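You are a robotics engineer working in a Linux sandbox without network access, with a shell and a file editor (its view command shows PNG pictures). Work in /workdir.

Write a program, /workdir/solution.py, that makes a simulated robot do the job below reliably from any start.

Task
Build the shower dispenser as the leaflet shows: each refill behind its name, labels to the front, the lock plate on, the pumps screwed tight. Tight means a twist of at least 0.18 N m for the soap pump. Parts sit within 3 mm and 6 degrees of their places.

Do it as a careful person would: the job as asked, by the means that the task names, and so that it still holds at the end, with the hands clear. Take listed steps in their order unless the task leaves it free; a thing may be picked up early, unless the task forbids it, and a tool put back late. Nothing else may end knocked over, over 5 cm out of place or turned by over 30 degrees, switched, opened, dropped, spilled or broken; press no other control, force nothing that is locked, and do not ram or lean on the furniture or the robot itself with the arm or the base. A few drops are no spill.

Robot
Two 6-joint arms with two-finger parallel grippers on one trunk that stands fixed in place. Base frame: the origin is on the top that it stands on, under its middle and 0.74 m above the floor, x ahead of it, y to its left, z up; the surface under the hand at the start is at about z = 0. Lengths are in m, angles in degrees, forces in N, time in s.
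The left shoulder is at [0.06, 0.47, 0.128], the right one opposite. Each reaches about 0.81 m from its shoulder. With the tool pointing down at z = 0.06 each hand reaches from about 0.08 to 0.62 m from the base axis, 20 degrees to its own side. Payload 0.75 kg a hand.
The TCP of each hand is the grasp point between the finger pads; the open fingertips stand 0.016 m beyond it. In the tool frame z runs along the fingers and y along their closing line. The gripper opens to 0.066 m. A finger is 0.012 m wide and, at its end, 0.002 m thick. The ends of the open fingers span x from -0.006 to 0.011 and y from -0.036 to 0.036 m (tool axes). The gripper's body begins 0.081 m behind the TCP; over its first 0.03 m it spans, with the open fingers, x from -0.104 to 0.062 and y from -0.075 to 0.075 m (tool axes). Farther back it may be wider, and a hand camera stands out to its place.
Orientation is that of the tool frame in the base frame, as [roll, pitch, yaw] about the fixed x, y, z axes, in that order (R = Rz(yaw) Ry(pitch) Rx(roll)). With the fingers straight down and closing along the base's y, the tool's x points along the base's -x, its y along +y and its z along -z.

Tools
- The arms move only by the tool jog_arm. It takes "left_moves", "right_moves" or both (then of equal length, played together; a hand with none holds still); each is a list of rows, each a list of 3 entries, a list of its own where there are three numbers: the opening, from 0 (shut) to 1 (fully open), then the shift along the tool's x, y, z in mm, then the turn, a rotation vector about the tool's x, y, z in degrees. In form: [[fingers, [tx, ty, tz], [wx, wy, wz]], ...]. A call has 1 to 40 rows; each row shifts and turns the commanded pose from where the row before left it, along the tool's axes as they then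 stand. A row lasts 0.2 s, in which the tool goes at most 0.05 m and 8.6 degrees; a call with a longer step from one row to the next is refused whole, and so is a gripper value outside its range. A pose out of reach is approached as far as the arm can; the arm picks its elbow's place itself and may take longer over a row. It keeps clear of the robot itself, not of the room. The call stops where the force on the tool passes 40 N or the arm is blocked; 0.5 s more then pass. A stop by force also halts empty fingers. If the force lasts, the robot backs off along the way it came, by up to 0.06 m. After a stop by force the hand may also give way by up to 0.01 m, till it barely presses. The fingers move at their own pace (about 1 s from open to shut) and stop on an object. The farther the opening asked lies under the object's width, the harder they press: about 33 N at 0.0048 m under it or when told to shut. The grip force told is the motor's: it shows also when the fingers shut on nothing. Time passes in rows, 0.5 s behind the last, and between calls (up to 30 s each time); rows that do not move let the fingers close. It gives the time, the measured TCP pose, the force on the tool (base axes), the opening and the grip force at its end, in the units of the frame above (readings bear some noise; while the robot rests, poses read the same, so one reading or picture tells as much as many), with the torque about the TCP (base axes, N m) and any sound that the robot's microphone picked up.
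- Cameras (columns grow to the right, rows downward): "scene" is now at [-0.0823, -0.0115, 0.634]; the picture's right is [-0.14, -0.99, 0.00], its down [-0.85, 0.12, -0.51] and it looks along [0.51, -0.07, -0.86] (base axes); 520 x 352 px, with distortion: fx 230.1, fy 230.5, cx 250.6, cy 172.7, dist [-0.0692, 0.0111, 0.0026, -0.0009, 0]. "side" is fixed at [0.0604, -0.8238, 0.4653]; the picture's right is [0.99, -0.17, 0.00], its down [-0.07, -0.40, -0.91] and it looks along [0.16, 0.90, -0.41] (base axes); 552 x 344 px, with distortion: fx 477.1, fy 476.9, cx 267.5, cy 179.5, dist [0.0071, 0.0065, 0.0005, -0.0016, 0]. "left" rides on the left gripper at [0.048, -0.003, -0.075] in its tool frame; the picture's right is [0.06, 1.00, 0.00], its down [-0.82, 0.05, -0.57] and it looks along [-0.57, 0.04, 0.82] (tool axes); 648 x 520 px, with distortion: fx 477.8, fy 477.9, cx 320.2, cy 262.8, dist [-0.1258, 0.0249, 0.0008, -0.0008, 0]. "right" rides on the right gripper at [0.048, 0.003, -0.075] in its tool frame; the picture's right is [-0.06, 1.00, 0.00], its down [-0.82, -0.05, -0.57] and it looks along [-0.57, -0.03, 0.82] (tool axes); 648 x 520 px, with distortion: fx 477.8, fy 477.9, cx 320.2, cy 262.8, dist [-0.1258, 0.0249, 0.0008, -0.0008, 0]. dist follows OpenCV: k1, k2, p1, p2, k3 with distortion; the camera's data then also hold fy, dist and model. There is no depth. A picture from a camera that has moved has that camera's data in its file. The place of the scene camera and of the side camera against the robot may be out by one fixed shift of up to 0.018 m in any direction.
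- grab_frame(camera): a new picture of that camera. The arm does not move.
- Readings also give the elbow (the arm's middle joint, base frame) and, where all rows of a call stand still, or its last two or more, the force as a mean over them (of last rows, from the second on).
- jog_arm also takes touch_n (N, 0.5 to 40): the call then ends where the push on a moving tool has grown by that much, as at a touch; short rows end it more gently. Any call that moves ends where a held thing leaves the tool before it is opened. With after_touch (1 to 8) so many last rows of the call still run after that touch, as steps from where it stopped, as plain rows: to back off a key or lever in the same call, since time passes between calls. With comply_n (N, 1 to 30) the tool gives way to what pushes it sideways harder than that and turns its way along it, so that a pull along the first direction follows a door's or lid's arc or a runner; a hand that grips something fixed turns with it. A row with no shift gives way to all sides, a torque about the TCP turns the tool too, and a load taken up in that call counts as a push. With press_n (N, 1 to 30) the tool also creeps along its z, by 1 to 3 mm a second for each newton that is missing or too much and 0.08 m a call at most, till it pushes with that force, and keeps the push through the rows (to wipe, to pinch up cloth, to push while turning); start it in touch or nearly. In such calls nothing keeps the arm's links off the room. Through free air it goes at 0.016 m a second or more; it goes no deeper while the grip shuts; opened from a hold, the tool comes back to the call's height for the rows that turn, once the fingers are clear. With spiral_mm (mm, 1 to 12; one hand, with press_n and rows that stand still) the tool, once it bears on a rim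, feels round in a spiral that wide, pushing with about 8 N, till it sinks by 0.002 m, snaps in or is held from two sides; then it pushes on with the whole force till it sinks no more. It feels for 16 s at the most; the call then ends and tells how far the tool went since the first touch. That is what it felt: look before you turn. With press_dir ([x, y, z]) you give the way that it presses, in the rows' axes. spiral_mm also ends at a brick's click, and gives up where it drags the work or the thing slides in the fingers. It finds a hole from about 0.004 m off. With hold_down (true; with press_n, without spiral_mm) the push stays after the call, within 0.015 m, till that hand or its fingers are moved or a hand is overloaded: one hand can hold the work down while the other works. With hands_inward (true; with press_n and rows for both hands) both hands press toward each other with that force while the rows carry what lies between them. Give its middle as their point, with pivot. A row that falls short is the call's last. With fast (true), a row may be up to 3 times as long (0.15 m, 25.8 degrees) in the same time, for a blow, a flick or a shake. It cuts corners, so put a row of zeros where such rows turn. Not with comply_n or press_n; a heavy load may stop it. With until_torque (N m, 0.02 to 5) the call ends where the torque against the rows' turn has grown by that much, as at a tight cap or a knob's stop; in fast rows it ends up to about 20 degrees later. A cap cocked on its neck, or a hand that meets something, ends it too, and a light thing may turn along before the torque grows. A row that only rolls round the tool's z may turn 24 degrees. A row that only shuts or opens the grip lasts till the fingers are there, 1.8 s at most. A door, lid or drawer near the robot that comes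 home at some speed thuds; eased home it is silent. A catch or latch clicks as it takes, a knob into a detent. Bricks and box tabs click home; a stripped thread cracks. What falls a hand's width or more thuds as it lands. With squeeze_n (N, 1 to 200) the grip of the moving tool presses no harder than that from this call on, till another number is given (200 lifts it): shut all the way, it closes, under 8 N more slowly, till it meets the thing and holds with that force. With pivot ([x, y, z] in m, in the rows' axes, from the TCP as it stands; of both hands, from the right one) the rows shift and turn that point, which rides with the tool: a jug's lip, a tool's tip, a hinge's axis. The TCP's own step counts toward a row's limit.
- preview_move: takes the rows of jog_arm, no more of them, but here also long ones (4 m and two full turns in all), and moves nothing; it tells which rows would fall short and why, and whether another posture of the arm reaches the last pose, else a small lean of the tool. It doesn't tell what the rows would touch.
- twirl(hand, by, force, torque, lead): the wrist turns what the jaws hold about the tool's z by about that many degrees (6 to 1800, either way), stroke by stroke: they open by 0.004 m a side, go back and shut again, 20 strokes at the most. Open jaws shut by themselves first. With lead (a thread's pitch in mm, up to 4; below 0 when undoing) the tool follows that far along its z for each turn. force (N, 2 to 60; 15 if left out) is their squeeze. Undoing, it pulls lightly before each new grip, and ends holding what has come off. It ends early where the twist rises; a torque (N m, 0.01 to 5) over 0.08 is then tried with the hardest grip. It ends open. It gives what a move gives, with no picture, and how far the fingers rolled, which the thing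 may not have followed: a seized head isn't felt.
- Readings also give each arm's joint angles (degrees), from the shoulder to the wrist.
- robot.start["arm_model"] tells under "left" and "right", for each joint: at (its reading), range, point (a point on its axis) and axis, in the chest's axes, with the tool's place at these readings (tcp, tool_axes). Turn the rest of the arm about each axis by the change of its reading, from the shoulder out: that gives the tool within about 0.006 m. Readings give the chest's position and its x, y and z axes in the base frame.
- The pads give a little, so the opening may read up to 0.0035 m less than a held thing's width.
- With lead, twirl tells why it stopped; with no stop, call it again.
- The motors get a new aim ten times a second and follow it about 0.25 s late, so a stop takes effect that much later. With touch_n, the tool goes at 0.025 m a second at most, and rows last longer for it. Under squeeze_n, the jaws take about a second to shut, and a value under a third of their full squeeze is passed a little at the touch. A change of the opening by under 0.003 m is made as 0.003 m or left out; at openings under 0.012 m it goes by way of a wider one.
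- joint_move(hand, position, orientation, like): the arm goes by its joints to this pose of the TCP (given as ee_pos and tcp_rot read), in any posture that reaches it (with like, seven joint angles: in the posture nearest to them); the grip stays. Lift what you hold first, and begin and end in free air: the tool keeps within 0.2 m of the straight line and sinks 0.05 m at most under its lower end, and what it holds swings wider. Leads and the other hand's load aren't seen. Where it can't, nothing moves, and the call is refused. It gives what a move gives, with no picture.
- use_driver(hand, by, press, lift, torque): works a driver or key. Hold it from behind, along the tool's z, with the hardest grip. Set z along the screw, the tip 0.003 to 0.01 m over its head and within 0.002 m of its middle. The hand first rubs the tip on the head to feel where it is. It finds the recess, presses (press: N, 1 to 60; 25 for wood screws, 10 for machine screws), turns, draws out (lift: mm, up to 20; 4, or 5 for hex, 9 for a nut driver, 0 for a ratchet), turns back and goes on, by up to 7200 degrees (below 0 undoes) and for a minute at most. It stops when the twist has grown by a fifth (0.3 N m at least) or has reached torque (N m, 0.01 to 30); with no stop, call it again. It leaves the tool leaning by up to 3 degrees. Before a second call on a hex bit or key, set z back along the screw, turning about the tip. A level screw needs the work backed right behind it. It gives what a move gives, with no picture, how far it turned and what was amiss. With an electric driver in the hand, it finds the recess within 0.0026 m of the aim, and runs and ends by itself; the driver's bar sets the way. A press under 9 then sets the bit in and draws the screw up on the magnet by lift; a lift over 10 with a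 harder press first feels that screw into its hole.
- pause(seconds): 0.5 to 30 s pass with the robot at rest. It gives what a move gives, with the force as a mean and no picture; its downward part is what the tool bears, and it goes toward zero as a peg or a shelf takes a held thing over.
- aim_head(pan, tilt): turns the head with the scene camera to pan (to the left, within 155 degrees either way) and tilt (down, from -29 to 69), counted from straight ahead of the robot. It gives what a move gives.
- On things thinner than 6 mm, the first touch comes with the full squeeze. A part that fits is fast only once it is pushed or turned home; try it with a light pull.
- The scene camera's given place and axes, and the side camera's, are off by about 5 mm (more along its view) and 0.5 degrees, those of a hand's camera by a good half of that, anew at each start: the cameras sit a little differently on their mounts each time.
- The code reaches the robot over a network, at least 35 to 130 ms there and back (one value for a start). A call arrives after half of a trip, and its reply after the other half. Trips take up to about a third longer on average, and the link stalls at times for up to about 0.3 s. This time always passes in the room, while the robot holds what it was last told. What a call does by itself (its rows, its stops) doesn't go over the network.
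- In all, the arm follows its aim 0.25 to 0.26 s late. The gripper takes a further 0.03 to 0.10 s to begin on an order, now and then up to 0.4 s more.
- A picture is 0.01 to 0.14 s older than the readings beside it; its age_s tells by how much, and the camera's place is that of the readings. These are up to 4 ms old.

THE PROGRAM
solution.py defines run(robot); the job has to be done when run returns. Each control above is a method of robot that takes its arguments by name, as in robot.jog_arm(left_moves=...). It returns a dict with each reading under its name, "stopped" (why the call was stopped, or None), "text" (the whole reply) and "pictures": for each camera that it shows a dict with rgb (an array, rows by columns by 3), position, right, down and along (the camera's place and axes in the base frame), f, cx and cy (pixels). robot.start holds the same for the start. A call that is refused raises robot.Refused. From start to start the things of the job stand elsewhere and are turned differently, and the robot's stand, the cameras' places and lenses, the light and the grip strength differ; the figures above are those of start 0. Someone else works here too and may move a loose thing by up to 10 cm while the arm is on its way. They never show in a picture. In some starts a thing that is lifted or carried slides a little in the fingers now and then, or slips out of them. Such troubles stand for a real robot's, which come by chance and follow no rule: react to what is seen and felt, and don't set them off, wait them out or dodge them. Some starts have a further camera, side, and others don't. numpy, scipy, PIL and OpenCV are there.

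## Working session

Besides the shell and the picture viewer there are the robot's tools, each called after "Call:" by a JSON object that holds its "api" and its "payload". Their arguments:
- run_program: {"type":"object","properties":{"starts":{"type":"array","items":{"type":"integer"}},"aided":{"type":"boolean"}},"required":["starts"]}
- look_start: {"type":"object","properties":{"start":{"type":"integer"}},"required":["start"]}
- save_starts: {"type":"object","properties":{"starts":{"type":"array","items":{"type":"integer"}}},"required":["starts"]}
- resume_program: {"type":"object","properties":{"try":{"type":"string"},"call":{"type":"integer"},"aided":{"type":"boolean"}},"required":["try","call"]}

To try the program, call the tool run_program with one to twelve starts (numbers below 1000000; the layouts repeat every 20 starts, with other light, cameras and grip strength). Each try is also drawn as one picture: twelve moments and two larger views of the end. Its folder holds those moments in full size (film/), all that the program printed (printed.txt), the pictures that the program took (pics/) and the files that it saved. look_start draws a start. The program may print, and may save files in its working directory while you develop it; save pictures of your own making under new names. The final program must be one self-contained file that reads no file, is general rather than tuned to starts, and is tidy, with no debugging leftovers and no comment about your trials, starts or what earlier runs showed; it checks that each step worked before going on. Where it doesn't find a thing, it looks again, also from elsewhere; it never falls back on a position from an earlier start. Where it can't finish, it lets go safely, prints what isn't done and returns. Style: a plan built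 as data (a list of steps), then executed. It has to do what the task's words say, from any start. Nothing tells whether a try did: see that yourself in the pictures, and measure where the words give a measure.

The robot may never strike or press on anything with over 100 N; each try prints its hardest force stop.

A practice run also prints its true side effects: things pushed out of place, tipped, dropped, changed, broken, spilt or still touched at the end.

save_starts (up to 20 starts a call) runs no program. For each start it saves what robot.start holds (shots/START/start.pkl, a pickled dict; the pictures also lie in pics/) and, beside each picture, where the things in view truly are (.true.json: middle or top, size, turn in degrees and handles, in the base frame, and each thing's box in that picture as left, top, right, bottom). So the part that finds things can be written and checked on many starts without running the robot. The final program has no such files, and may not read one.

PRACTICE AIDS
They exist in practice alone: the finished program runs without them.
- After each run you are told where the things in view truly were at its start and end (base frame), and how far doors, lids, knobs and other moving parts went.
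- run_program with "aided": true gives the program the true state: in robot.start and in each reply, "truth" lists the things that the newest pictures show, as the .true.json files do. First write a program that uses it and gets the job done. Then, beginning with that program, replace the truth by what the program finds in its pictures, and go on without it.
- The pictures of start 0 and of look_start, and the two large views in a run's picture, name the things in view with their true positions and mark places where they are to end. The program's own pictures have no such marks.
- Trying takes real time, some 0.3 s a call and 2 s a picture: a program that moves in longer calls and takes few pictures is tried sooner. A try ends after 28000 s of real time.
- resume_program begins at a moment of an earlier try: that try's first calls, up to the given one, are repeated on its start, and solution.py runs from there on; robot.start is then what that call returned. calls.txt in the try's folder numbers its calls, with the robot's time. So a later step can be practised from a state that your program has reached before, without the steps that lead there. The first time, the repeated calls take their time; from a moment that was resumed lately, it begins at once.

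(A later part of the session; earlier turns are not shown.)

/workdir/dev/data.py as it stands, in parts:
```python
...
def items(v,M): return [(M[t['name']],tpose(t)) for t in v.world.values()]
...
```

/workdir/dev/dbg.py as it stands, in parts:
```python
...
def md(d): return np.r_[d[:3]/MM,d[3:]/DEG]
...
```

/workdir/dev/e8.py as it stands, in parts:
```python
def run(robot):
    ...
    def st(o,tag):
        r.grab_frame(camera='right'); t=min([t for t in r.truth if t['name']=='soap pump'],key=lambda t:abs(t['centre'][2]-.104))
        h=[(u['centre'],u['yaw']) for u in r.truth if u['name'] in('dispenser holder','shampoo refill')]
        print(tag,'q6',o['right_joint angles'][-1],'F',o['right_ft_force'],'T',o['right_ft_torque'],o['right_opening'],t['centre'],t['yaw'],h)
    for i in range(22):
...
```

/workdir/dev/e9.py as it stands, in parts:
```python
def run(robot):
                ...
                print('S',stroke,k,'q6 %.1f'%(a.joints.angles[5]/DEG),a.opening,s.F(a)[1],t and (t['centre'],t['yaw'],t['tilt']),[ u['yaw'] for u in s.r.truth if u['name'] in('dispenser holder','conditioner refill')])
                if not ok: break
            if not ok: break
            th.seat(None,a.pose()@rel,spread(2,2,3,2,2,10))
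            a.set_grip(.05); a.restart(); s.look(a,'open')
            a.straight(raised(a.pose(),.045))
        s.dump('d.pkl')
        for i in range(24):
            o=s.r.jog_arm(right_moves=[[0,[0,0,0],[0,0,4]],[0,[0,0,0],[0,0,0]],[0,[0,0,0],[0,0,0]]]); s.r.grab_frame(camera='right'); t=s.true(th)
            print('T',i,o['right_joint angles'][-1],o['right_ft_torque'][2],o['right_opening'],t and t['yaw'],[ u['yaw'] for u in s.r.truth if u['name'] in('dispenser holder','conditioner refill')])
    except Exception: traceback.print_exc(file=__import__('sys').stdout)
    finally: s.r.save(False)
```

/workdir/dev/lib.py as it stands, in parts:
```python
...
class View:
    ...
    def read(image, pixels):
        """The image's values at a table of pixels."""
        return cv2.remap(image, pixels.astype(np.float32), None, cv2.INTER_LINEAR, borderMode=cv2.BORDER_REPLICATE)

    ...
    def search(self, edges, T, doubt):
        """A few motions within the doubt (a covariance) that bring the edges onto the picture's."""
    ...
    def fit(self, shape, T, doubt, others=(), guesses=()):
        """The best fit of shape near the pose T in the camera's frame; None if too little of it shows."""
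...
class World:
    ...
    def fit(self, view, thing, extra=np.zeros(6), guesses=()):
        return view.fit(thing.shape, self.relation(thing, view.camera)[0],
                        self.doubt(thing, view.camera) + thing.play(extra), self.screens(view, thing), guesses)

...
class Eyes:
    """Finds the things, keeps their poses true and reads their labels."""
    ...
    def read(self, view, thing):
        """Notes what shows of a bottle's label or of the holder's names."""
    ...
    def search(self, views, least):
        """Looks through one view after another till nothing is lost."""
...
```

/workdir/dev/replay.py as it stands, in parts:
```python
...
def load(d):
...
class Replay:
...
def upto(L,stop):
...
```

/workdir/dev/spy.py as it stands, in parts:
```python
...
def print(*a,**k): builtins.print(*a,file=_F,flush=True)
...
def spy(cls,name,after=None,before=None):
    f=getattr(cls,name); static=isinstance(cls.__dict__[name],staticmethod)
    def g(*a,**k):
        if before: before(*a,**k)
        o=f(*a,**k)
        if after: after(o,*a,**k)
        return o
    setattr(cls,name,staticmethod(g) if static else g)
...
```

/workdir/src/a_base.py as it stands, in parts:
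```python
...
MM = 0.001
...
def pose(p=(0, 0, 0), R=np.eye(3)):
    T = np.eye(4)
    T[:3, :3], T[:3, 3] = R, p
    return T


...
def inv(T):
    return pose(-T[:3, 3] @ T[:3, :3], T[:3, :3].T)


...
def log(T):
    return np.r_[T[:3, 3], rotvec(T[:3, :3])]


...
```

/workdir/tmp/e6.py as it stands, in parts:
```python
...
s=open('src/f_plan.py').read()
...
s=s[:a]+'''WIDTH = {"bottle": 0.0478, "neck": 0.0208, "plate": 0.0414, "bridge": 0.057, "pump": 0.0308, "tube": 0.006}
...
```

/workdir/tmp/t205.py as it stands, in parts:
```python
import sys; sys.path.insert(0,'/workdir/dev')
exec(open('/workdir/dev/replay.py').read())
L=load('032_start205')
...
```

```bash
cd /workdir; cat src/f_plan.py; cat dev/spy.py
```

```text
# ---------------------------------------------------------------- finding grasps and routes

WIDTH = {"bottle": 0.0478, "neck": 0.0208, "plate": 0.0414, "bridge": 0.057, "pump": 0.0308, "tube": 0.006}
FINGERTIP = np.array([0.004, 0, 0.016, 1])
FINGER_END = FINGERTIP[:3] - 0.002 * Z
# Ways to grip a thing: the cost, the point (x, z) of the thing, the point of the fingers, the azimuths, the most tilt.
GRIPS = {
    "bottle": [(0, (0, 0.078), PAD, range(0, 360, 90), 130), (1.5, (0, 0.055), PAD, range(0, 360, 90), 130),
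               (4, (0, 0.025), PAD, range(0, 360, 90), 140), (5, (0, 0.111), PAD, range(0, 360, 15), 130)],
    "plate": [(0, (0, 0.003), PAD - 0.005 * Z, (0, 180), 40), (1, (0, 0.006), PAD, (0, 180), 40),
              (1.5, (0, 0.0035), FINGER_END, (0, 180), 40),
              *((4 + 20 * abs(x), (x, 0.0035), FINGER_END, (0, 180), 50) for x in np.linspace(-0.12, 0.12, 6)),
              *((6, (x, 0.0035), FINGER_END, (90, 270), 30) for x in (-0.04, 0.04))],
    "pump": [(0, (0, COLLAR), PAD, range(0, 360, 15), 130),
             *((cost, (0, z), PAD, range(0, 360, 15), 140) for cost, z in ((4, 0.063), (5, 0.038), (6, 0.012)))],
}
AWKWARD = 4
SPARE = 0.018
WRIST_REACH = 0.592
ROOMY = 0.025
DETOURS = ((0, 0), (0, 0.28), (0.15, 0), (-0.15, 0), (0, 0.34))
STROKE_STEP = 7.5


def link_balls(side, q):
    """Balls along the upper arm, round its cranked end and along the forearm."""
    _, axes, (shoulder, _, elbow, wrist, _, _) = chain(side, q)
    corner = shoulder + rot(axes[1] * q[1]) @ (UPPER_ARM[2] * Z)
    centres = np.r_[np.linspace(shoulder, corner, 9)[4:], np.linspace(elbow, wrist, 9)]
    return np.c_[centres, np.full(len(centres), 0.034)]


def moved_balls(T, balls):
    return np.c_[apply(T, balls[:, :3]), balls[:, 3]]


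def arm_balls(side, poses, opening, carried=None):
    """For each pose of the tool, balls that fill the arm and what it carries (a thing and its pose in the hand)."""
    hand = np.r_[finger_balls(opening), HAND_BALLS]
    if carried:
        hand = np.r_[hand, moved_balls(carried[1], CARRIED_BALLS[carried[0].kind])]
    return np.array([np.r_[moved_balls(T, hand), link_balls(side, inverse(side, T))] for T in poses])


def clearance(arm, poses, opening, carried=None, ignore=()):
    """For each pose of the tool, the least gap between the arm with what it carries and the room."""
    balls = arm_balls(arm.side, poses, opening, carried)
    points, radii = balls[..., :3], balls[..., 3]
    gaps = np.minimum(points[..., 2] - radii, 0.08)
    for thing in arm.world.things():
        if thing not in ignore and not thing.rides_on(arm.tool) and not (carried and thing is carried[0]):
            local = apply(inv(thing.pose()), points)
            near = thing.shape.near(local, 0.08)
            if near.any():
                gaps[near] = np.minimum(gaps[near], thing.shape.distance(local[near]) - radii[near])
    return gaps.min(1)


def joint_room(arm, poses, limits=JOINT_RANGE):
    return min(room_in_joints(arm.joints.angles_for(T), limits) for T in poses)


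def sweep(side, start, goal, turns=0):
    """Poses from start to goal: the wrist swings round the shoulder, the tool turns about the vertical."""
    ends = []
    for T in (start, goal):
        x, y, z = T[:3, 3] - WRIST_TO_TCP * T[:3, 2] - SHOULDER[side]
        ends.append(np.array([np.arctan2(y, x), np.hypot(x, y), z]))
    yaw = heading(goal[:3, :3] @ start[:3, :3].T)
    lean = rotvec(rot(-Z * yaw) @ goal[:3, :3] @ start[:3, :3].T)
    yaw += 2 * np.pi * turns
    way = ends[1] - ends[0]
    length = np.linalg.norm(way * (max(ends[0][1], ends[1][1]) + 0.1, 1, 1))
    count = int(max(length / 0.025, np.hypot(yaw, 1.5 * np.linalg.norm(lean)) / (7 * DEG))) + 1
    poses = []
    for share in np.arange(1, count + 1) / count:
        azimuth, out, height = ends[0] + share * way
        R = rot(Z * yaw * share) @ rot(lean * share) @ start[:3, :3]
        wrist = SHOULDER[side] + (out * np.cos(azimuth), out * np.sin(azimuth), height)
        poses.append(pose(wrist + WRIST_TO_TCP * R[:, 2], R))
    return poses


def overhead(side, T, height, swing=0, stretch=0):
    """The pose T brought up to a height and swung round the shoulder, the wrist so far out but within reach."""
    T = raised(T, max(height - T[2, 3], 0))
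    wrist = T[:3, 3] - WRIST_TO_TCP * T[:3, 2] - SHOULDER[side]
    out = np.clip(np.hypot(*wrist[:2]), stretch, np.sqrt(max(WRIST_REACH ** 2 - wrist[2] ** 2, 0.04)))
    shift = rot(Z * swing) @ unit(wrist * (1, 1, 0)) * out - wrist * (1, 1, 0)
    return pose(shift) @ T


def backed(arm, T, distance=0.05):
    """The tool drawn back along its axis, and leant toward the shoulder where that is out of reach."""
    T = T @ pose(-distance * Z)
    axis = np.cross(Z, unit((SHOULDER[arm.side] - T[:3, 3]) * (1, 1, 0)))
    leans = [about(apply(T, PAD), axis * lean * DEG) @ T for lean in range(0, 9, 2)]
    return next((lean for lean in leans if arm.joints.angles_for(lean)[2] > 31 * DEG), leans[-1])


def route(arm, start, goal, opening, carried=None, height=0):
    """Legs of joint angles that lead from start to goal, at least that high and clear of everything, or None."""
    if joint_room(arm, [goal], JOINT_STOPS) < 0:
        return None
    ends, routes = clearance(arm, [start, goal], opening, carried), []
    for (swing, stretch), rise in itertools.product(DETOURS, (None, 0, 0.04, 0.08, 0.12, 0.17)):
        stops = [start, goal]
        if rise is not None:
            level = max(start[2, 3], goal[2, 3], height) + rise
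            stops[1:1] = [overhead(arm.side, start, level, 0, stretch), overhead(arm.side, goal, level, swing, stretch)]
        elif swing or stretch or min(start[2, 3], goal[2, 3]) < height:
            continue
        for turns in (0, 1, -1):
            legs = [sweep(arm.side, a, b, turns * (i == len(stops) // 2 - 1))
                    for i, (a, b) in enumerate(itertools.pairwise(stops))]
            angles = np.array([arm.joints.angles_for(T) for T in sum(legs, [start])])
            if room_in_joints(angles) > -20 * DEG and abs(np.diff(angles, axis=0)).max() < 30 * DEG:
                break
        else:
            continue
        angles = np.clip(angles[1:], *JOINT_STOPS.T)
        legs = np.split(angles, np.cumsum([len(leg) for leg in legs[:-1]], dtype=int))
        poses = [arm.joints.pose_at(q) for q in angles]
        gaps = clearance(arm, poses, opening, carried)
        eased = [np.linalg.norm([T[:3, 3] - end[:3, 3] for T in poses], axis=1) * 0.2 + gap - 0.002
                 for end, gap in zip((start, goal), ends)]
        margin = np.where(gaps < np.minimum(*eased), gaps, np.inf).min()
        if margin >= ROOMY:
            return legs
        if margin > min(0.004, min(ends) - 0.002):
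            routes.append((sum(shortfall(gap, ROOMY) ** 2 for gap in gaps), legs))
    return next((legs for _, legs in cheapest(routes)), None)


def grasp_at(point, azimuth, tilt, pad=PAD):
    """The tool's pose that has the pads on a point, turned about z and tilted about the closing line."""
    return pose(point) @ turned(Z * azimuth * DEG) @ DOWN @ turned(Y * tilt * DEG) @ pose(-pad)


def clears_spout(grasp):
    fingers = np.vstack([finger_balls(WIDTH["pump"] + more) for more in (0, SPARE / 2, SPARE)])
    return (SPOUT.distance(apply(grasp, fingers[:, :3])) - fingers[:, 3]).min() > 0.005


def width_at(thing, grasp):
    """How wide a thing is where it is gripped; a plate's bridge lies between two of its holes."""
    height = grasp[2, :3] @ PAD + grasp[2, 3]
    part = {"bottle": height > 0.1 and "neck", "plate": abs(grasp[0, 1]) > 0.7 and "bridge",
            "pump": height < 0.072 and "tube"}[thing.kind]
    return WIDTH[part or thing.kind]


@functools.cache
def grasps(kind):
    """The tool's possible poses in a thing's frame, each after its cost; some tilts hide a pump's tube."""
    choices = [(cost + 0.5 * (kind == "pump" and tilt < -20), grasp_at((x, 0, z), azimuth, tilt, pad))
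               for cost, (x, z), pad, azimuths, most in GRIPS[kind]
               for azimuth in azimuths for tilt in range(-most, most + 1, 10)
               if cost < AWKWARD or kind == "plate" or abs(tilt) > 30]
    return [(cost, grasp) for cost, grasp in choices if kind != "pump" or clears_spout(grasp)]


def shortfall(value, ample):
    return max(1 - value / ample, 0) ** 2


def holds(choices, thing, T, depth):
    """Those choices (cost, arm, grasp, ...) by which a thing at the pose T can be taken or set down."""
    for cost, arm, grasp, *more in choices:
        P, opening = T @ grasp, width_at(thing, grasp) + SPARE
        lean, lowest_tip = angle_between(P[:3, 2], -Z), P[2] @ FINGERTIP - abs(P[2, 1]) * opening / 2
        if lean < 65 * DEG and lowest_tip > -0.003 and joint_room(arm, [P]) > 2 * DEG:
            poses = [P, raised(P, depth + HOVER), backed(arm, P, 0.025), backed(arm, P)]
            room = joint_room(arm, poses)
            gap = clearance(arm, poses, opening, ignore=(thing,)).min() if room > 2 * DEG else -1
            if gap > -0.004:
                cost += 1.5 * sum(np.less(apart(P, goal), (0.02, 25 * DEG)).all() for goal in arm.unreached)
                yield cost + lean ** 2 + shortfall(room, 20 * DEG) + shortfall(gap, 0.008), arm, grasp, *more


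def plan_move(arms, thing, places, stops=()):
    """The cost, arm, grasp and place of the best move to one of the places; None if there is none.

    With stops, the move leads to one of them from which a second move gets to one of the places;
    only such a first move may use an awkward grasp.
    """
    choices = [(cost + 0.2 * arm.parked, arm, grasp) for arm in arms for cost, grasp in grasps(thing.kind)]
    handy = [choice for choice in choices if choice[0] < AWKWARD]
    holder = next((arm for arm in arms if thing.parent is arm.tool), None)
    taken = ([(0, holder, inv(thing.local))] if holder
             else cheapest(holds(choices if stops else handy, thing, thing.pose(), thing.place.depth)))

    def moves_to(goals, among, count=None):
        found = ((cost + place.cost, *how, place) for place in goals
                 for cost, *how in holds(among, thing, place.pose(), place.depth))
        return cheapest(itertools.islice(found, count))

    def passable(arm, grasp, place, source=None):
        start = source.hover() if source else raised(thing.pose(), 0 if holder else thing.place.depth + HOVER)
        return route(arm, start @ grasp, place.hover() @ grasp, width_at(thing, grasp), (thing, inv(grasp)))

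    @functools.cache
    def leads_on(stop):
        return stop not in onward or any(passable(*move[1:]) for move in onward[stop][:3])

    moves, onward = [] if stops else moves_to(places, taken), {}
    if stops and taken:
        given = cheapest(move for choice in handy for move in moves_to(places, [choice], 1))
        for stop in stops[:400]:
            if places:
                onward[stop] = moves_to([stop], given, 6)
            for then in onward.get(stop, [(0,)])[:1]:
                moves += [(move[0] + then[0], *move[1:]) for move in moves_to([stop], taken, 8)[:2]]
            if len(moves) >= 30:
                break
    first, again = itertools.tee(move for move in cheapest(moves, 25) if passable(*move[1:]))
    return next((move for move in first if leads_on(move[3])), None) or next(again, None)


def upright_at(pump):
    """The frame that stands upright under a pump's collar and is turned as the pump is."""
    return pose(apply(pump.pose(), COLLAR * Z) - COLLAR * Z) @ turned(Z * heading(pump.pose()))


def plan_stroke(arms, pump, wanted, slip=0):
    """The arm, the grasp and the degrees of the best clockwise stroke; the fingers may slip by so much."""
    T, count, strokes = upright_at(pump), int(360 / STROKE_STEP), []
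    for arm, tilt in itertools.product(arms, range(-40, 41, 10)):
        ring = [grasp_at(COLLAR * Z, -i * STROKE_STEP, tilt) for i in range(count)]
        rooms = np.array([joint_room(arm, [T @ grasp, backed(arm, T @ grasp)]) for grasp in ring])
        fine, gaps = rooms > 3 * DEG, np.zeros(count)
        if not fine.any():
            continue
        poses = [P for grasp in itertools.compress(ring, fine) for P in (T @ grasp, backed(arm, T @ grasp, 0.025))]
        gaps[fine] = clearance(arm, poses, WIDTH["pump"] + SPARE, ignore=(pump,)).reshape(-1, 2).min(1)
        fine &= gaps > 0.002
        clear = np.array([clears_spout(grasp) for grasp in ring])
        for first in np.flatnonzero(fine):
            if np.roll(clear, -first)[:int(slip / STROKE_STEP) + 1].all():
                steps = min(np.roll(fine, -first).argmin(), int(np.ceil(wanted / STROKE_STEP)) + 1)
                turn = min((steps - 1) * STROKE_STEP, wanted)
                strain = (shortfall(np.roll(rooms, -first)[:steps].min(), 15 * DEG)
                          + shortfall(np.roll(gaps, -first)[:steps].min(), 0.008))
                aside = abs(np.cos(first * STROKE_STEP * DEG + slip * DEG / 2))
                strokes.append((1.5 * abs(tilt) + 30 * (arm.parked + strain + aside) - turn, arm, ring[first], turn))
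    return next((stroke[1:] for stroke in cheapest(strokes) if stroke[3] >= min(wanted, 30)), None)


def vantages(arm, point, facing, rng, distances=(0.19, 0.28)):
    """Poses of the tool, after their costs, whose camera looks at a point, from the side it faces if given."""
    for _ in range(500):
        lean = rot(X * rng.normal(0, 15 * DEG)) @ rot(Y * rng.uniform(-45 * DEG, 20 * DEG))
        R = rot(Z * rng.uniform(-np.pi, np.pi)) @ DOWN[:3, :3] @ lean
        sight = R @ rot(-Y * rng.uniform(17, 28 if facing is None else 40) * DEG) @ Z
        if facing is None or dot(sight, facing) < -0.5:
            T = pose(point - rng.uniform(*distances) * sight - R @ arm.camera.local[:3, 3], R)
            angles = arm.joints.angles_for(T)
            if room_in_joints(angles) > 6 * DEG:
                way = abs(angles - arm.joints.angles).max() / np.pi + arm.parked
                yield way + (angle_between(R[:, 2], -Z) / (60 * DEG)) ** 2 + rng.uniform(0, 0.5), arm, T


import builtins
_F=open('spy.txt','w')
def print(*a,**k): builtins.print(*a,file=_F,flush=True)
NAMES={'holder':'dispenser holder','plate':'lock plate','pump':'soap pump','stand':'pump stand'}
def _err(th):
    n=NAMES.get(th.kind,th.name+' refill'); ts=[t for t in (_R.truth or []) if t['name']==n]
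    if not ts: return ''
    c=apply(th.pose(),OFF[n]); t=min(ts,key=lambda t:np.linalg.norm(c-t['centre'])); per=90 if th.kind=='bottle' else 360 if th.kind=='pump' else 180
    return '{%.1f %.1f %.1f %.1f t%.0f/%d}'%(*((c-t['centre'])/MM),(heading(th.pose())/DEG-t['yaw']+per/2)%per-per/2,angle_between(th.pose()[:3,2],Z)/DEG,t['tilt'])
def _n(): return '#%d'%(len(_R.log)-1)
def spy(cls,name,after=None,before=None):
    f=getattr(cls,name); static=isinstance(cls.__dict__[name],staticmethod)
    def g(*a,**k):
        if before: before(*a,**k)
        o=f(*a,**k)
        if after: after(o,*a,**k)
        return o
    setattr(cls,name,staticmethod(g) if static else g)
def _track(o,s,view,doubted=()):
    print(_n(),'  see',' '.join('%s%s %.2f%s'%('*'*(t in doubted),t.name[:5],v,_err(t) if t in doubted else '') for t,v in o.items()))
    cv2.imwrite('v%03d.jpg'%(len(_R.log)-1),draw(view,s.room,1))
spy(Eyes,'track',_track)
spy(Eyes,'detect',lambda o,s,v,t,c=False:print(_n(),'  detect',t.name+'+'*c,'%.2f'%o[0],o[1] and (o[1].parent and o[1].parent.name,apply(v.camera.pose()@o[2]['pose'],t.shape.centre())/MM,'askew'*(o[1].sigma is ASKEW),round(angle_between((v.camera.pose()@o[2]['pose'])[:3,2],Z)/DEG))))
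spy(Hands,'shed',None,lambda s,a,t:print(_n(),'SHED',t.name))
spy(Job,'take',lambda o,s,st:o or print('FAILED',st.name),lambda s,st:print(_n(),'t=%.0f cpu=%.0f'%(max(o.get('time_s',0) for _,_,o in _R.log[-9:]),time.process_time()),'STEP',st.name))
spy(Job,'assembly_plan',None,lambda s:print(' signs',s.eyes.signs,'ink',{b.name:{f:np.round(v,2).tolist() for f,v in i.items()} for b,i in s.room.ink.items()},'offsets',[a.joints.offsets/DEG for a in s.arms]))
spy(Hands,'pick',lambda o,s,a,t,g:print(_n(),'  picked',a.opening,'in hand',md(log(g@t.local))),lambda s,a,t,g:print(_n(),' pick',t.name,a.side,'tilt %.0f'%(angle_between(g[:3,2],-Z)/DEG)))
spy(Hands,'set_down',lambda o,s,a,t,p:print(_n(),'  set',md(log(inv(p.pose())@t.pose()))),lambda s,a,t,p:print(_n(),' set_down',t.name,'on',p.parent and p.parent.name,p.pose()[:3,3]/MM))
spy(Hands,'lower',lambda o,a,t,T,d:print(_n(),'  lowered',md(log(inv(T)@t.pose())),a.reply[a.side+'_ft_force']),lambda a,t,T,d:print(_n(),'  lower from',md(log(inv(T)@t.pose()))))
_lk=Eyes.look
def _look(s,arm,*sub):
    th=arm.load(); a=th and th.local
    o=_lk(s,arm,*sub)
    if th and (np.linalg.norm(apply(inv(th.local),PAD)-apply(inv(a),PAD))>.0025 or apart(a,th.local)[1]>4*DEG): print(_n(),'SLID',th.name,(apply(inv(th.local),PAD)-apply(inv(a),PAD))/MM,'%.0f'%(apart(a,th.local)[1]/DEG))
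    return o
Eyes.look=_look
spy(Eyes,'peek',None,lambda s,a,b:print(_n(),'  peek'))
spy(World,'vagueness',lambda o,*a:print(_n(),'  vague %.2f'%(o/MM)))
spy(Hands,'twist',lambda o,a:_TW.append(round(float(o),2)))
_TW=[]
def _screw(o,s,b):
    print(_n(),'  stroke',[a.side for a in s.arms if not a.parked],'now %.0f'%s.screwed(b),'guess %.0f'%s.threads[b].turn,'z %.1f'%(s.room.pump_on(b).local[2,3]/MM),'tight',s.threads[b].tight,_TW); _TW.clear()
spy(Hands,'screw',_screw)
spy(Hands,'review',lambda o,s,b:print(_n(),'  REVIEW',b.name[:4],'%.1f sd %.1f'%(s.screwed(b)-s.threads[b].end,s.room.doubt(s.room.pump_on(b),b)[5,5]**.5/DEG),s.threads[b].tight))
_run=run
def run(robot):
    global _R
    _R=Logged(robot)
    try: _run(_R)
    except Exception: traceback.print_exc(file=_F); builtins.print('CRASH')
    finally:
        _R.save(False); print('END calls',len(_R.log),'cpu %.0f'%time.process_time()); _F.close(); builtins.print(*open('spy.txt').read().split('\n')[-3:])
```

```bash
cd /workdir; export OMP_NUM_THREADS=1 OPENBLAS_NUM_THREADS=1; cat > tmp/r225.py <<'E'
exec(open('/workdir/dev/replay.py').read())
import copy
L=load('033_start225')
_refit=Eyes.refit
def refit(s,view,thing,fit):
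    o=_refit(s,view,thing,fit)
    if R.i>425: print(R.i,'  refit',thing.name,'%.2f %d'%(fit['score'],fit['count']),'->','%.2f %d'%(o['score'],o['count']), md(log(inv(fit['pose'])@o['pose'])))
    return o
Eyes.refit=refit
_track=Eyes.track
def track(s,view,doubted=()):
    o=_track(s,view,doubted)
    if R.i>410:
        r=s.room
        print(R.i,{t.name:round(v,2) for t,v in o.items()})
        for b in r.bottles+[r.plate]:
            print('    ',b.name,md(log(b.local))[:3], b.local[:3,3]/MM, 'sd',np.sqrt(np.diag(r.covariance[b.index,b.index]))[:3]/MM)
        a=s.arms[1]
        if a.load():
            p=a.load(); bt=r.bottles[0]
            print('     pump in bottle frame',(inv(bt.pose())@p.pose())[:3,3]/MM, 'in tool',p.local[:3,3]/MM)
    return o
Eyes.track=track
init=Replay.__init__
def hk(s,*a,**k):
    global R; R=s; init(s,*a,**k)
Replay.__init__=hk
job=upto(L,492)
for i in range(481,492):
    n,k,o=L[i]
    if n=='jog_arm': print(i,len(k['right_moves']),o['right_ee_pos'],o['right_tcp_rot'],o['right_ft_force'],o['right_opening'],o['text'][-200:].replace('\n',' | ') if 'sound' in o['text'] else '')
E
LIB=033 python tmp/r225.py 2>&1 | tail -90
```

```text
     shampoo [-80.61   0.37  14.12] [-80.61   0.37  14.12] sd [0.23 0.2  0.25]
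     body wash [79.38  0.27 14.64] [79.38  0.27 14.64] sd [0.23 0.31 0.23]
     conditioner [ 0.4  -0.04 14.58] [ 0.4  -0.04 14.58] sd [0.19 0.27 0.2 ]
     lock plate [ -0.29  -0.37 114.3 ] [ -0.29  -0.37 114.3 ] sd [0.21 0.16 0.2 ]
420 {'pump': np.float64(0.78), 'pump stand': np.float64(0.9)}
     shampoo [-80.61   0.37  14.13] [-80.61   0.37  14.13] sd [0.23 0.2  0.25]
     body wash [79.38  0.27 14.64] [79.38  0.27 14.64] sd [0.23 0.31 0.23]
     conditioner [ 0.4  -0.04 14.58] [ 0.4  -0.04 14.58] sd [0.19 0.27 0.2 ]
     lock plate [ -0.3   -0.37 114.3 ] [ -0.3   -0.37 114.3 ] sd [0.21 0.15 0.2 ]
423 {'pump': np.float64(0.81), 'pump stand': np.float64(0.91)}
     shampoo [-80.61   0.37  14.13] [-80.61   0.37  14.13] sd [0.23 0.2  0.25]
     body wash [79.38  0.27 14.64] [79.38  0.27 14.64] sd [0.23 0.31 0.23]
     conditioner [ 0.4  -0.04 14.58] [ 0.4  -0.04 14.58] sd [0.19 0.27 0.2 ]
     lock plate [ -0.31  -0.37 114.3 ] [ -0.31  -0.37 114.3 ] sd [0.21 0.15 0.2 ]
427   refit pump 0.77 88 -> 0.77 88 [0. 0. 0. 0. 0. 0.]
427 {'pump stand': np.float64(0.89), 'pump': np.float64(0.77), 'holder': np.float64(0.5)}
     shampoo [-80.62   0.36  14.13] [-80.62   0.36  14.13] sd [0.23 0.2  0.25]
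     body wash [79.37  0.25 14.65] [79.37  0.25 14.65] sd [0.22 0.31 0.23]
     conditioner [ 0.39 -0.05 14.59] [ 0.39 -0.05 14.59] sd [0.19 0.27 0.2 ]
     lock plate [ -0.35  -0.4  114.3 ] [ -0.35  -0.4  114.3 ] sd [0.2  0.15 0.2 ]
     pump in bottle frame [-197.81  -22.54   73.93] in tool [ 1.98 -2.35 94.64]
431   refit pump 0.84 88 -> 0.84 88 [0. 0. 0. 0. 0. 0.]
431   refit shampoo 0.70 70 -> 0.80 71 [ 2.99 -1.52 -2.7  -0.97 -1.66 -0.63]
431 {'pump': np.float64(0.84), 'shampoo': np.float64(0.8), 'pump stand': np.float64(0.59), 'lock plate': np.float64(0.83)}
     shampoo [-80.38  -0.07   9.28] [-80.38  -0.07   9.28] sd [0.69 0.55 1.15]
     body wash [79.36  0.25 14.65] [79.36  0.25 14.65] sd [0.22 0.31 0.23]
     conditioner [ 0.38 -0.05 14.59] [ 0.38 -0.05 14.59] sd [0.19 0.27 0.2 ]
     lock plate [ -0.36  -0.4  114.29] [ -0.36  -0.4  114.29] sd [0.2  0.15 0.2 ]
     pump in bottle frame [ -0.91  -0.03 138.88] in tool [ 2.1  -2.25 94.63]
438   refit pump 0.83 87 -> 0.83 87 [0. 0. 0. 0. 0. 0.]
438   refit shampoo 0.76 70 -> 0.76 70 [0. 0. 0. 0. 0. 0.]
438 {'pump': np.float64(0.83), 'shampoo': np.float64(0.76), 'lock plate': np.float64(0.83), 'pump stand': np.float64(0.39), 'holder': np.float64(0.27)}
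     shampoo [-80.27  -0.2    8.97] [-80.27  -0.2    8.97] sd [0.68 0.44 0.89]
     body wash [79.36  0.25 14.65] [79.36  0.25 14.65] sd [0.22 0.31 0.23]
     conditioner [ 0.38 -0.05 14.58] [ 0.38 -0.05 14.58] sd [0.19 0.27 0.2 ]
     lock plate [ -0.39  -0.4  114.26] [ -0.39  -0.4  114.26] sd [0.2  0.15 0.2 ]
     pump in bottle frame [  2.37  -0.22 135.29] in tool [ 2.12 -2.24 94.61]
454   refit pump 0.72 64 -> 0.82 63 [-0.74  1.09  0.02  0.58  0.4  -0.27]
454 {'pump': np.float64(0.82), 'lock plate': np.float64(0.89)}
     shampoo [-80.28  -0.22   8.9 ] [-80.28  -0.22   8.9 ] sd [0.68 0.44 0.89]
     body wash [79.36  0.25 14.65] [79.36  0.25 14.65] sd [0.22 0.31 0.23]
     conditioner [ 0.38 -0.05 14.58] [ 0.38 -0.05 14.58] sd [0.19 0.27 0.2 ]
     lock plate [ -0.38  -0.4  114.27] [ -0.38  -0.4  114.27] sd [0.2  0.15 0.19]
     pump in bottle frame [-0.29  0.46 43.15] in tool [-0.88 -1.09 94.49]
458   refit holder 0.40 79 -> 0.40 79 [0. 0. 0. 0. 0. 0.]
458 {'pump': np.float64(0.83), 'holder': np.float64(0.4), 'pump stand': np.float64(0.8), 'lock plate': np.float64(0.83)}
     shampoo [-80.29  -0.29   8.82] [-80.29  -0.29   8.82] sd [0.68 0.44 0.88]
     body wash [79.37  0.26 14.65] [79.37  0.26 14.65] sd [0.22 0.31 0.23]
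     conditioner [ 0.38 -0.04 14.58] [ 0.38 -0.04 14.58] sd [0.19 0.27 0.2 ]
     lock plate [ -0.36  -0.4  114.28] [ -0.36  -0.4  114.28] sd [0.2  0.15 0.19]
     pump in bottle frame [ 20.34 -74.57 144.58] in tool [-0.4  -1.18 94.56]
465   refit pump 0.83 82 -> 0.83 82 [0. 0. 0. 0. 0. 0.]
465   refit shampoo 0.83 62 -> 0.83 62 [0. 0. 0. 0. 0. 0.]
465 {'pump': np.float64(0.83), 'shampoo': np.float64(0.83), 'pump stand': np.float64(0.46), 'lock plate': np.float64(0.78)}
     shampoo [-80.17  -0.41   9.18] [-80.17  -0.41   9.18] sd [0.67 0.4  0.77]
     body wash [79.37  0.25 14.65] [79.37  0.25 14.65] sd [0.22 0.31 0.23]
     conditioner [ 0.38 -0.04 14.58] [ 0.38 -0.04 14.58] sd [0.19 0.27 0.2 ]
     lock plate [ -0.38  -0.4  114.28] [ -0.38  -0.4  114.28] sd [0.2  0.15 0.19]
     pump in bottle frame [  1.63  -1.28 131.49] in tool [-0.32 -1.19 94.58]
484   refit pump 0.66 60 -> 0.81 60 [-1.24  2.7   0.52  1.63  0.79 -0.83]
484 {'pump': np.float64(0.81), 'lock plate': np.float64(0.92)}
     shampoo [-80.18  -0.42   9.15] [-80.18  -0.42   9.15] sd [0.67 0.39 0.77]
     body wash [79.37  0.25 14.65] [79.37  0.25 14.65] sd [0.22 0.31 0.23]
     conditioner [ 0.38 -0.04 14.58] [ 0.38 -0.04 14.58] sd [0.19 0.27 0.2 ]
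     lock plate [ -0.38  -0.4  114.28] [ -0.38  -0.4  114.28] sd [0.2  0.15 0.19]
     pump in bottle frame [-0.33  0.48 43.03] in tool [-4.51 -0.43 94.1 ]
488   refit holder 0.44 85 -> 0.44 85 [0. 0. 0. 0. 0. 0.]
488 {'holder': np.float64(0.44), 'pump': np.float64(0.3), 'shampoo': np.float64(0.12), 'pump stand': np.float64(0.66), 'lock plate': np.float64(0.2)}
     shampoo [-80.17  -0.41   9.22] [-80.17  -0.41   9.22] sd [0.67 0.39 0.77]
     body wash [79.37  0.25 14.65] [79.37  0.25 14.65] sd [0.22 0.31 0.23]
     conditioner [ 0.38 -0.05 14.59] [ 0.38 -0.05 14.59] sd [0.19 0.27 0.2 ]
     lock plate [ -0.37  -0.4  114.29] [ -0.37  -0.4  114.29] sd [0.2  0.15 0.19]
     pump in bottle frame [-32.24 -95.07 179.1 ] in tool [-4.52 -0.44 94.1 ]
491   refit pump 0.10 76 -> 0.10 76 [0. 0. 0. 0. 0. 0.]
491   refit shampoo 0.17 50 -> 0.17 50 [0. 0. 0. 0. 0. 0.]
491 {'pump': np.float64(0.25), 'lock plate': np.float64(0.39), 'shampoo': np.float64(0.17), 'pump stand': np.float64(0.59), 'holder': np.float64(0.65)}
     shampoo [-80.17  -0.42   9.31] [-80.17  -0.42   9.31] sd [0.67 0.39 0.76]
     body wash [79.36  0.25 14.67] [79.36  0.25 14.67] sd [0.22 0.31 0.23]
     conditioner [ 0.37 -0.05 14.6 ] [ 0.37 -0.05 14.6 ] sd [0.19 0.27 0.2 ]
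     lock plate [ -0.38  -0.4  114.32] [ -0.38  -0.4  114.32] sd [0.2  0.15 0.19]
     pump in bottle frame [  0.34  -1.49 133.41] in tool [-4.52 -0.43 94.09]
set a pump on the shampoo: the pump is not where it was
replay ends at 493 jog_arm
481 4 [0.2441, -0.0182, 0.1501] [-179.5, -5.2, 24.9] [2.0, 3.6, 10.8] 0.0297 
482 5 [0.2439, -0.0186, 0.1502] [-179.1, -5.6, 24.7] [4.7, 8.6, 12.2] 0.0297 
483 5 [0.2437, -0.0189, 0.1501] [-178.9, -5.7, 24.4] [1.9, 1.4, 9.2] 0.0297 
485 9 [0.2445, -0.0211, 0.2373] [179.4, -6.3, 25.8] [-0.6, -6.5, -4.3] 0.0304 
487 7 [0.3208, -0.0817, 0.2851] [179.6, -6.4, 25.9] [0.1, 0.5, -4.2] 0.03 
489 7 [0.2435, -0.0196, 0.2431] [-179.9, -7.2, 25.6] [-0.3, 0.3, 1.9] 0.03 
490 2 [0.2413, -0.0182, 0.2398] [180.0, -7.1, 25.5] [0.4, 0.4, 2.9] 0.03 
```

```bash
cd /workdir; cat > tmp/st2.py <<'E'
import glob,re,numpy as np
zs=[];low=[]
for f in sorted(glob.glob('runs/0[23][0-9]_start*/spy.txt')):
    if int(f[5:8])<24: continue
    T=open(f).read().split('\n'); pin=False; cur=None
    for l in T:
        if 'STEP set a pump' in l: pin=True
        if pin and ' see ' in l:
            for m in re.finditer(r'\*(shamp|condi|body ) ([\d.]+)\{(\S+) (\S+) (\S+)',l):
                z=float(m[5]); zs.append(z)
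                if abs(z)>2 and '033_start225' not in f: print(f[5:17],l[:130])
        m=re.search(r'set_down (.*) on (.*) \[',l)
        if m: cur=(m[1],m[2])
        m=re.search(r'lowered \[(.*?)\] \[(.*)\]',l)
        if m and cur and cur[0]=='pump' and cur[1] in('shampoo','conditioner','body wash') and '033_start225' not in f:
            v=[float(x) for x in m[1].split()]; low.append(v[2])
            if v[2]>3.5: print('   LOW',f[5:17],l)
print(len(zs),np.percentile(zs,[1,10,50,90,99])); print(len(low),np.percentile(low,[0,1,10,50,90,95,99]))
E
python tmp/st2.py; python - <<'E'
import pickle
L=pickle.load(open('/workdir/runs/033_start225/log.pkl','rb'))
for i in (455,457,485,487,489): print(i,L[i][2]['text'][:900].replace('\n',' | '),'\n')
E
```

```text
024_start8/s #533   see *pump 0.82{-0.1 6.4 1.4 1.3 t0/1} pump 0.80 lock  0.80 *body  0.87{0.1 5.8 3.6 1.4 t1/0} condi 0.91 pump 0.91 holde 0.8
024_start8/s #541   see *pump 0.82{-0.7 6.0 0.8 1.5 t1/1} pump 0.81 lock  0.83 *body  0.81{-0.1 5.9 3.0 1.6 t1/0} pump 0.93 condi 0.80
   LOW 024_start9/s #240   lowered [ 1.43 -1.19  9.75 -0.68 -1.43  0.22] [3.3, 7.1, 8.4]
027_start12/ #315   see *pump 0.69{0.3 1.9 0.9 8.8 t6/5} pump 0.93 lock  0.85 *condi 0.95{3.3 4.6 -2.2 1.5 t2/0} shamp 0.87
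028_start154 #532   see *pump 0.84{0.0 -1.0 0.7 -0.5 t1/0} lock  0.88 *body  0.82{0.2 -0.7 2.1 -1.8 t1/0} pump  0.69 pump 0.70
029_start4/s #578   see *pump 0.83{6.5 19.2 2.9 0.6 t1/1} pump 0.91 *body  0.90{5.7 20.0 2.8 0.8 t1/0} lock  0.76
029_start4/s #583   see *pump 0.82{6.4 18.7 1.4 0.9 t1/1} pump 0.93 *body  0.84{6.4 19.7 2.7 0.9 t1/0} lock  0.85
   LOW 030_start168 #395   lowered [-0.39  1.08 82.68  0.57  0.48 -0.13] [3.8, 2.4, 7.7]
   LOW 030_start169 #224   lowered [ 2.32 -1.73  9.15 -0.85 -1.42  0.06] [2.6, 4.5, 8.1]
   LOW 030_start169 #253   lowered [ 1.18 -1.48  3.78 -0.5  -1.58 -0.32] [3.3, 2.5, 7.4]
   LOW 032_start195 #271   lowered [ 0.53 -0.92  8.98 -0.91 -1.32  0.16] [1.0, 2.5, 8.2]
032_start201 #600   see *pump 0.81{0.5 2.0 1.6 0.2 t1/1} lock  0.89 holde 0.81 *shamp 0.94{2.8 3.1 -2.7 0.9 t1/0} pump  0.88
032_start204 #568   see pump 0.92 *pump 0.86{4.9 4.8 1.2 1.3 t1/1} lock  0.82 holde 0.48 pump 0.95 *body  0.82{5.1 5.6 2.1 0.8 t1/0} condi 0.79
   LOW 032_start205 #447   lowered [ 2.42 -2.04  8.54 -0.59 -1.37 -0.57] [2.3, 2.0, 16.3]
   LOW 033_start209 #260   lowered [ 4.1  -0.64  7.57 -0.7  -1.43  0.47] [-1.7, -0.7, 6.1]
033_start209 #496   see *pump 0.78{-1.0 3.4 1.2 -0.4 t1/1} pump  0.53 *shamp 0.78{-0.4 4.1 2.3 2.1 t1/0} lock  0.92
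033_start209 #499   see *pump 0.77{-0.9 3.5 1.6 0.0 t1/0} pump  0.63 *shamp 0.77{-1.4 4.7 2.5 2.5 t1/0} lock  0.94
   LOW 033_start209 #510   lowered [ 3.41 -1.62  5.89 -1.12 -1.41 -0.02] [3.9, 4.4, 15.1]
033_start209 #517   see *pump 0.80{-1.1 3.2 1.0 0.7 t1/1} pump  0.67 lock  0.91 *shamp 0.73{-1.2 4.1 2.2 2.6 t1/0}
033_start214 #417   see lock  0.83 *pump 0.79{-0.3 -2.5 0.7 -0.5 t2/1} pump 0.88 body  0.32 *condi 0.89{2.7 -2.7 -2.2 -0.5 t2/0}
   LOW 033_start215 #254   lowered [ 3.   -0.68  8.27 -0.78 -1.68  0.52] [-1.0, -0.5, 5.6]
240 [-95.81   -1.31    0.      1.01    2.922]
245 [-1.58   -1.0248  0.334   1.16    2.288   2.93    9.0752]
455 time_s: 800.6 | left_ee_pos: [0.3292, 0.3911, 0.2796] | left_tcp_rot: [-178.3, -2.5, 164.1] | left_ft_force: [-0.8, -0.6, 0.1] | left_ft_torque: [-0.02, -0.02, -0.04] | left_opening: 0.0488 | left_finger_force: 0.2 | left_joint angles: [15.1, -12.6, 0.0, 93.9, 1.7, 101.2, -0.4] | left_elbow: [0.053, 0.472, 0.4339] | right_ee_pos: [0.245, -0.0155, 0.2429] | right_tcp_rot: [-179.9, -4.4, 25.2] | right_ft_force: [-3.3, -10.5, -5.5] | right_ft_torque: [0.11, 0.05, -0.03] | right_opening: 0.0297 | right_finger_force: 33.1 | right_joint angles: [69.1, 26.7, 0.0, 49.2, -3.1, 100.7, -136.8] | right_elbow: [0.1269, -0.2941, 0.369] | right joints allow a turn about the tool's z of: [310.0, -30.0] | chest position: [0.0001, -0.0, 0.1281] | chest axes: [[1.0, 0.0, 0.0], [0.0, 1.0, 0.0], [0.0, 0.0, 1.0]] | head pan, tilt: [0.0, 62.0] 

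457 time_s: 802.4 | left_ee_pos: [0.3292, 0.3911, 0.2796] | left_tcp_rot: [-178.3, -2.5, 164.1] | left_ft_force: [-0.3, 0.0, 0.0] | left_ft_torque: [0.0, -0.01, 0.0] | left_opening: 0.0488 | left_finger_force: 0.1 | left_joint angles: [15.1, -12.6, 0.0, 93.9, 1.7, 101.2, -0.4] | left_elbow: [0.053, 0.472, 0.4339] | right_ee_pos: [0.3182, -0.0256, 0.2514] | right_tcp_rot: [179.7, -4.4, 24.7] | right_ft_force: [-7.2, -11.9, -6.9] | right_ft_torque: [0.03, -0.07, -0.05] | right_opening: 0.0297 | right_finger_force: 32.4 | right_joint angles: [61.0, 36.1, 0.0, 31.4, -3.0, 109.0, -144.8] | right_elbow: [0.1691, -0.274, 0.3349] | right joints allow a turn about the tool's z of: [320.0, -30.0] | chest position: [0.0001, -0.0, 0.1281] | chest axes: [[1.0, 0.0, 0.0], [0.0, 1.0, 0.0], [0.0, 0.0, 1.0]] | head pan, tilt: [0.0, 62.0] 

485 time_s: 839.4 | left_ee_pos: [0.3292, 0.391, 0.2795] | left_tcp_rot: [-178.3, -2.5, 164.1] | left_ft_force: [-0.8, -0.9, 0.8] | left_ft_torque: [0.0, 0.03, -0.08] | left_opening: 0.0488 | left_finger_force: 0.1 | left_joint angles: [15.2, -12.5, 0.0, 93.9, 1.7, 101.3, -0.4] | left_elbow: [0.053, 0.472, 0.4339] | right_ee_pos: [0.2445, -0.0211, 0.2373] | right_tcp_rot: [179.4, -6.3, 25.8] | right_ft_force: [-0.6, -6.5, -4.3] | right_ft_torque: [0.01, -0.05, -0.05] | right_opening: 0.0304 | right_finger_force: 33.7 | right_joint angles: [69.6, 24.0, 0.0, 54.9, -4.9, 96.9, -136.9] | right_elbow: [0.1211, -0.305, 0.378] | right joints allow a turn about the tool's z of: [310.0, -30.0] | chest position: [0.0001, -0.0, 0.1281] | chest axes: [[1.0, 0.0, 0.0], [0.0, 1.0, 0.0], [0.0, 0.0, 1.0]] | head pan, tilt: [0.0, 62.0] 

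487 time_s: 841.6 | left_ee_pos: [0.3292, 0.391, 0.2795] | left_tcp_rot: [-178.3, -2.5, 164.1] | left_ft_force: [-0.2, 0.1, 0.0] | left_ft_torque: [0.02, 0.01, -0.02] | left_opening: 0.0488 | left_finger_force: 0.1 | left_joint angles: [15.2, -12.5, 0.0, 93.9, 1.7, 101.3, -0.4] | left_elbow: [0.053, 0.472, 0.4339] | right_ee_pos: [0.3208, -0.0817, 0.2851] | right_tcp_rot: [179.6, -6.4, 25.9] | right_ft_force: [0.1, 0.5, -4.2] | right_ft_torque: [0.04, -0.11, -0.06] | right_opening: 0.03 | right_finger_force: 33.3 | right_joint angles: [57.7, 21.6, 0.0, 49.2, -3.8, 103.9, -149.3] | right_elbow: [0.149, -0.33, 0.385] | right joints allow a turn about the tool's z of: [320.0, -20.0] | chest position: [0.0001, -0.0, 0.1281] | chest axes: [[1.0, 0.0, 0.0], [0.0, 1.0, 0.0], [0.0, 0.0, 1.0]] | head pan, tilt: [0.0, 62.0] 

489 time_s: 844.4 | left_ee_pos: [0.3292, 0.391, 0.2794] | left_tcp_rot: [-178.3, -2.5, 164.1] | left_ft_force: [-0.1, 0.0, 1.0] | left_ft_torque: [-0.01, 0.0, -0.02] | left_opening: 0.0488 | left_finger_force: 0.1 | left_joint angles: [15.2, -12.5, 0.0, 93.9, 1.7, 101.3, -0.4] | left_elbow: [0.053, 0.472, 0.4339] | right_ee_pos: [0.2435, -0.0196, 0.2431] | right_tcp_rot: [-179.9, -7.2, 25.6] | right_ft_force: [-0.3, 0.3, 1.9] | right_ft_torque: [0.02, 0.07, 0.12] | right_opening: 0.03 | right_finger_force: 32.8 | right_joint angles: [69.9, 23.6, 0.0, 54.5, -5.0, 96.7, -136.6] | right_elbow: [0.12, -0.306, 0.379] | right joints allow a turn about the tool's z of: [310.0, -30.0] | chest position: [0.0001, -0.0, 0.1281] | chest axes: [[1.0, 0.0, 0.0], [0.0, 1.0, 0.0], [0.0, 0.0, 1.0]] | head pan, tilt: [0.0, 62.0] 
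```

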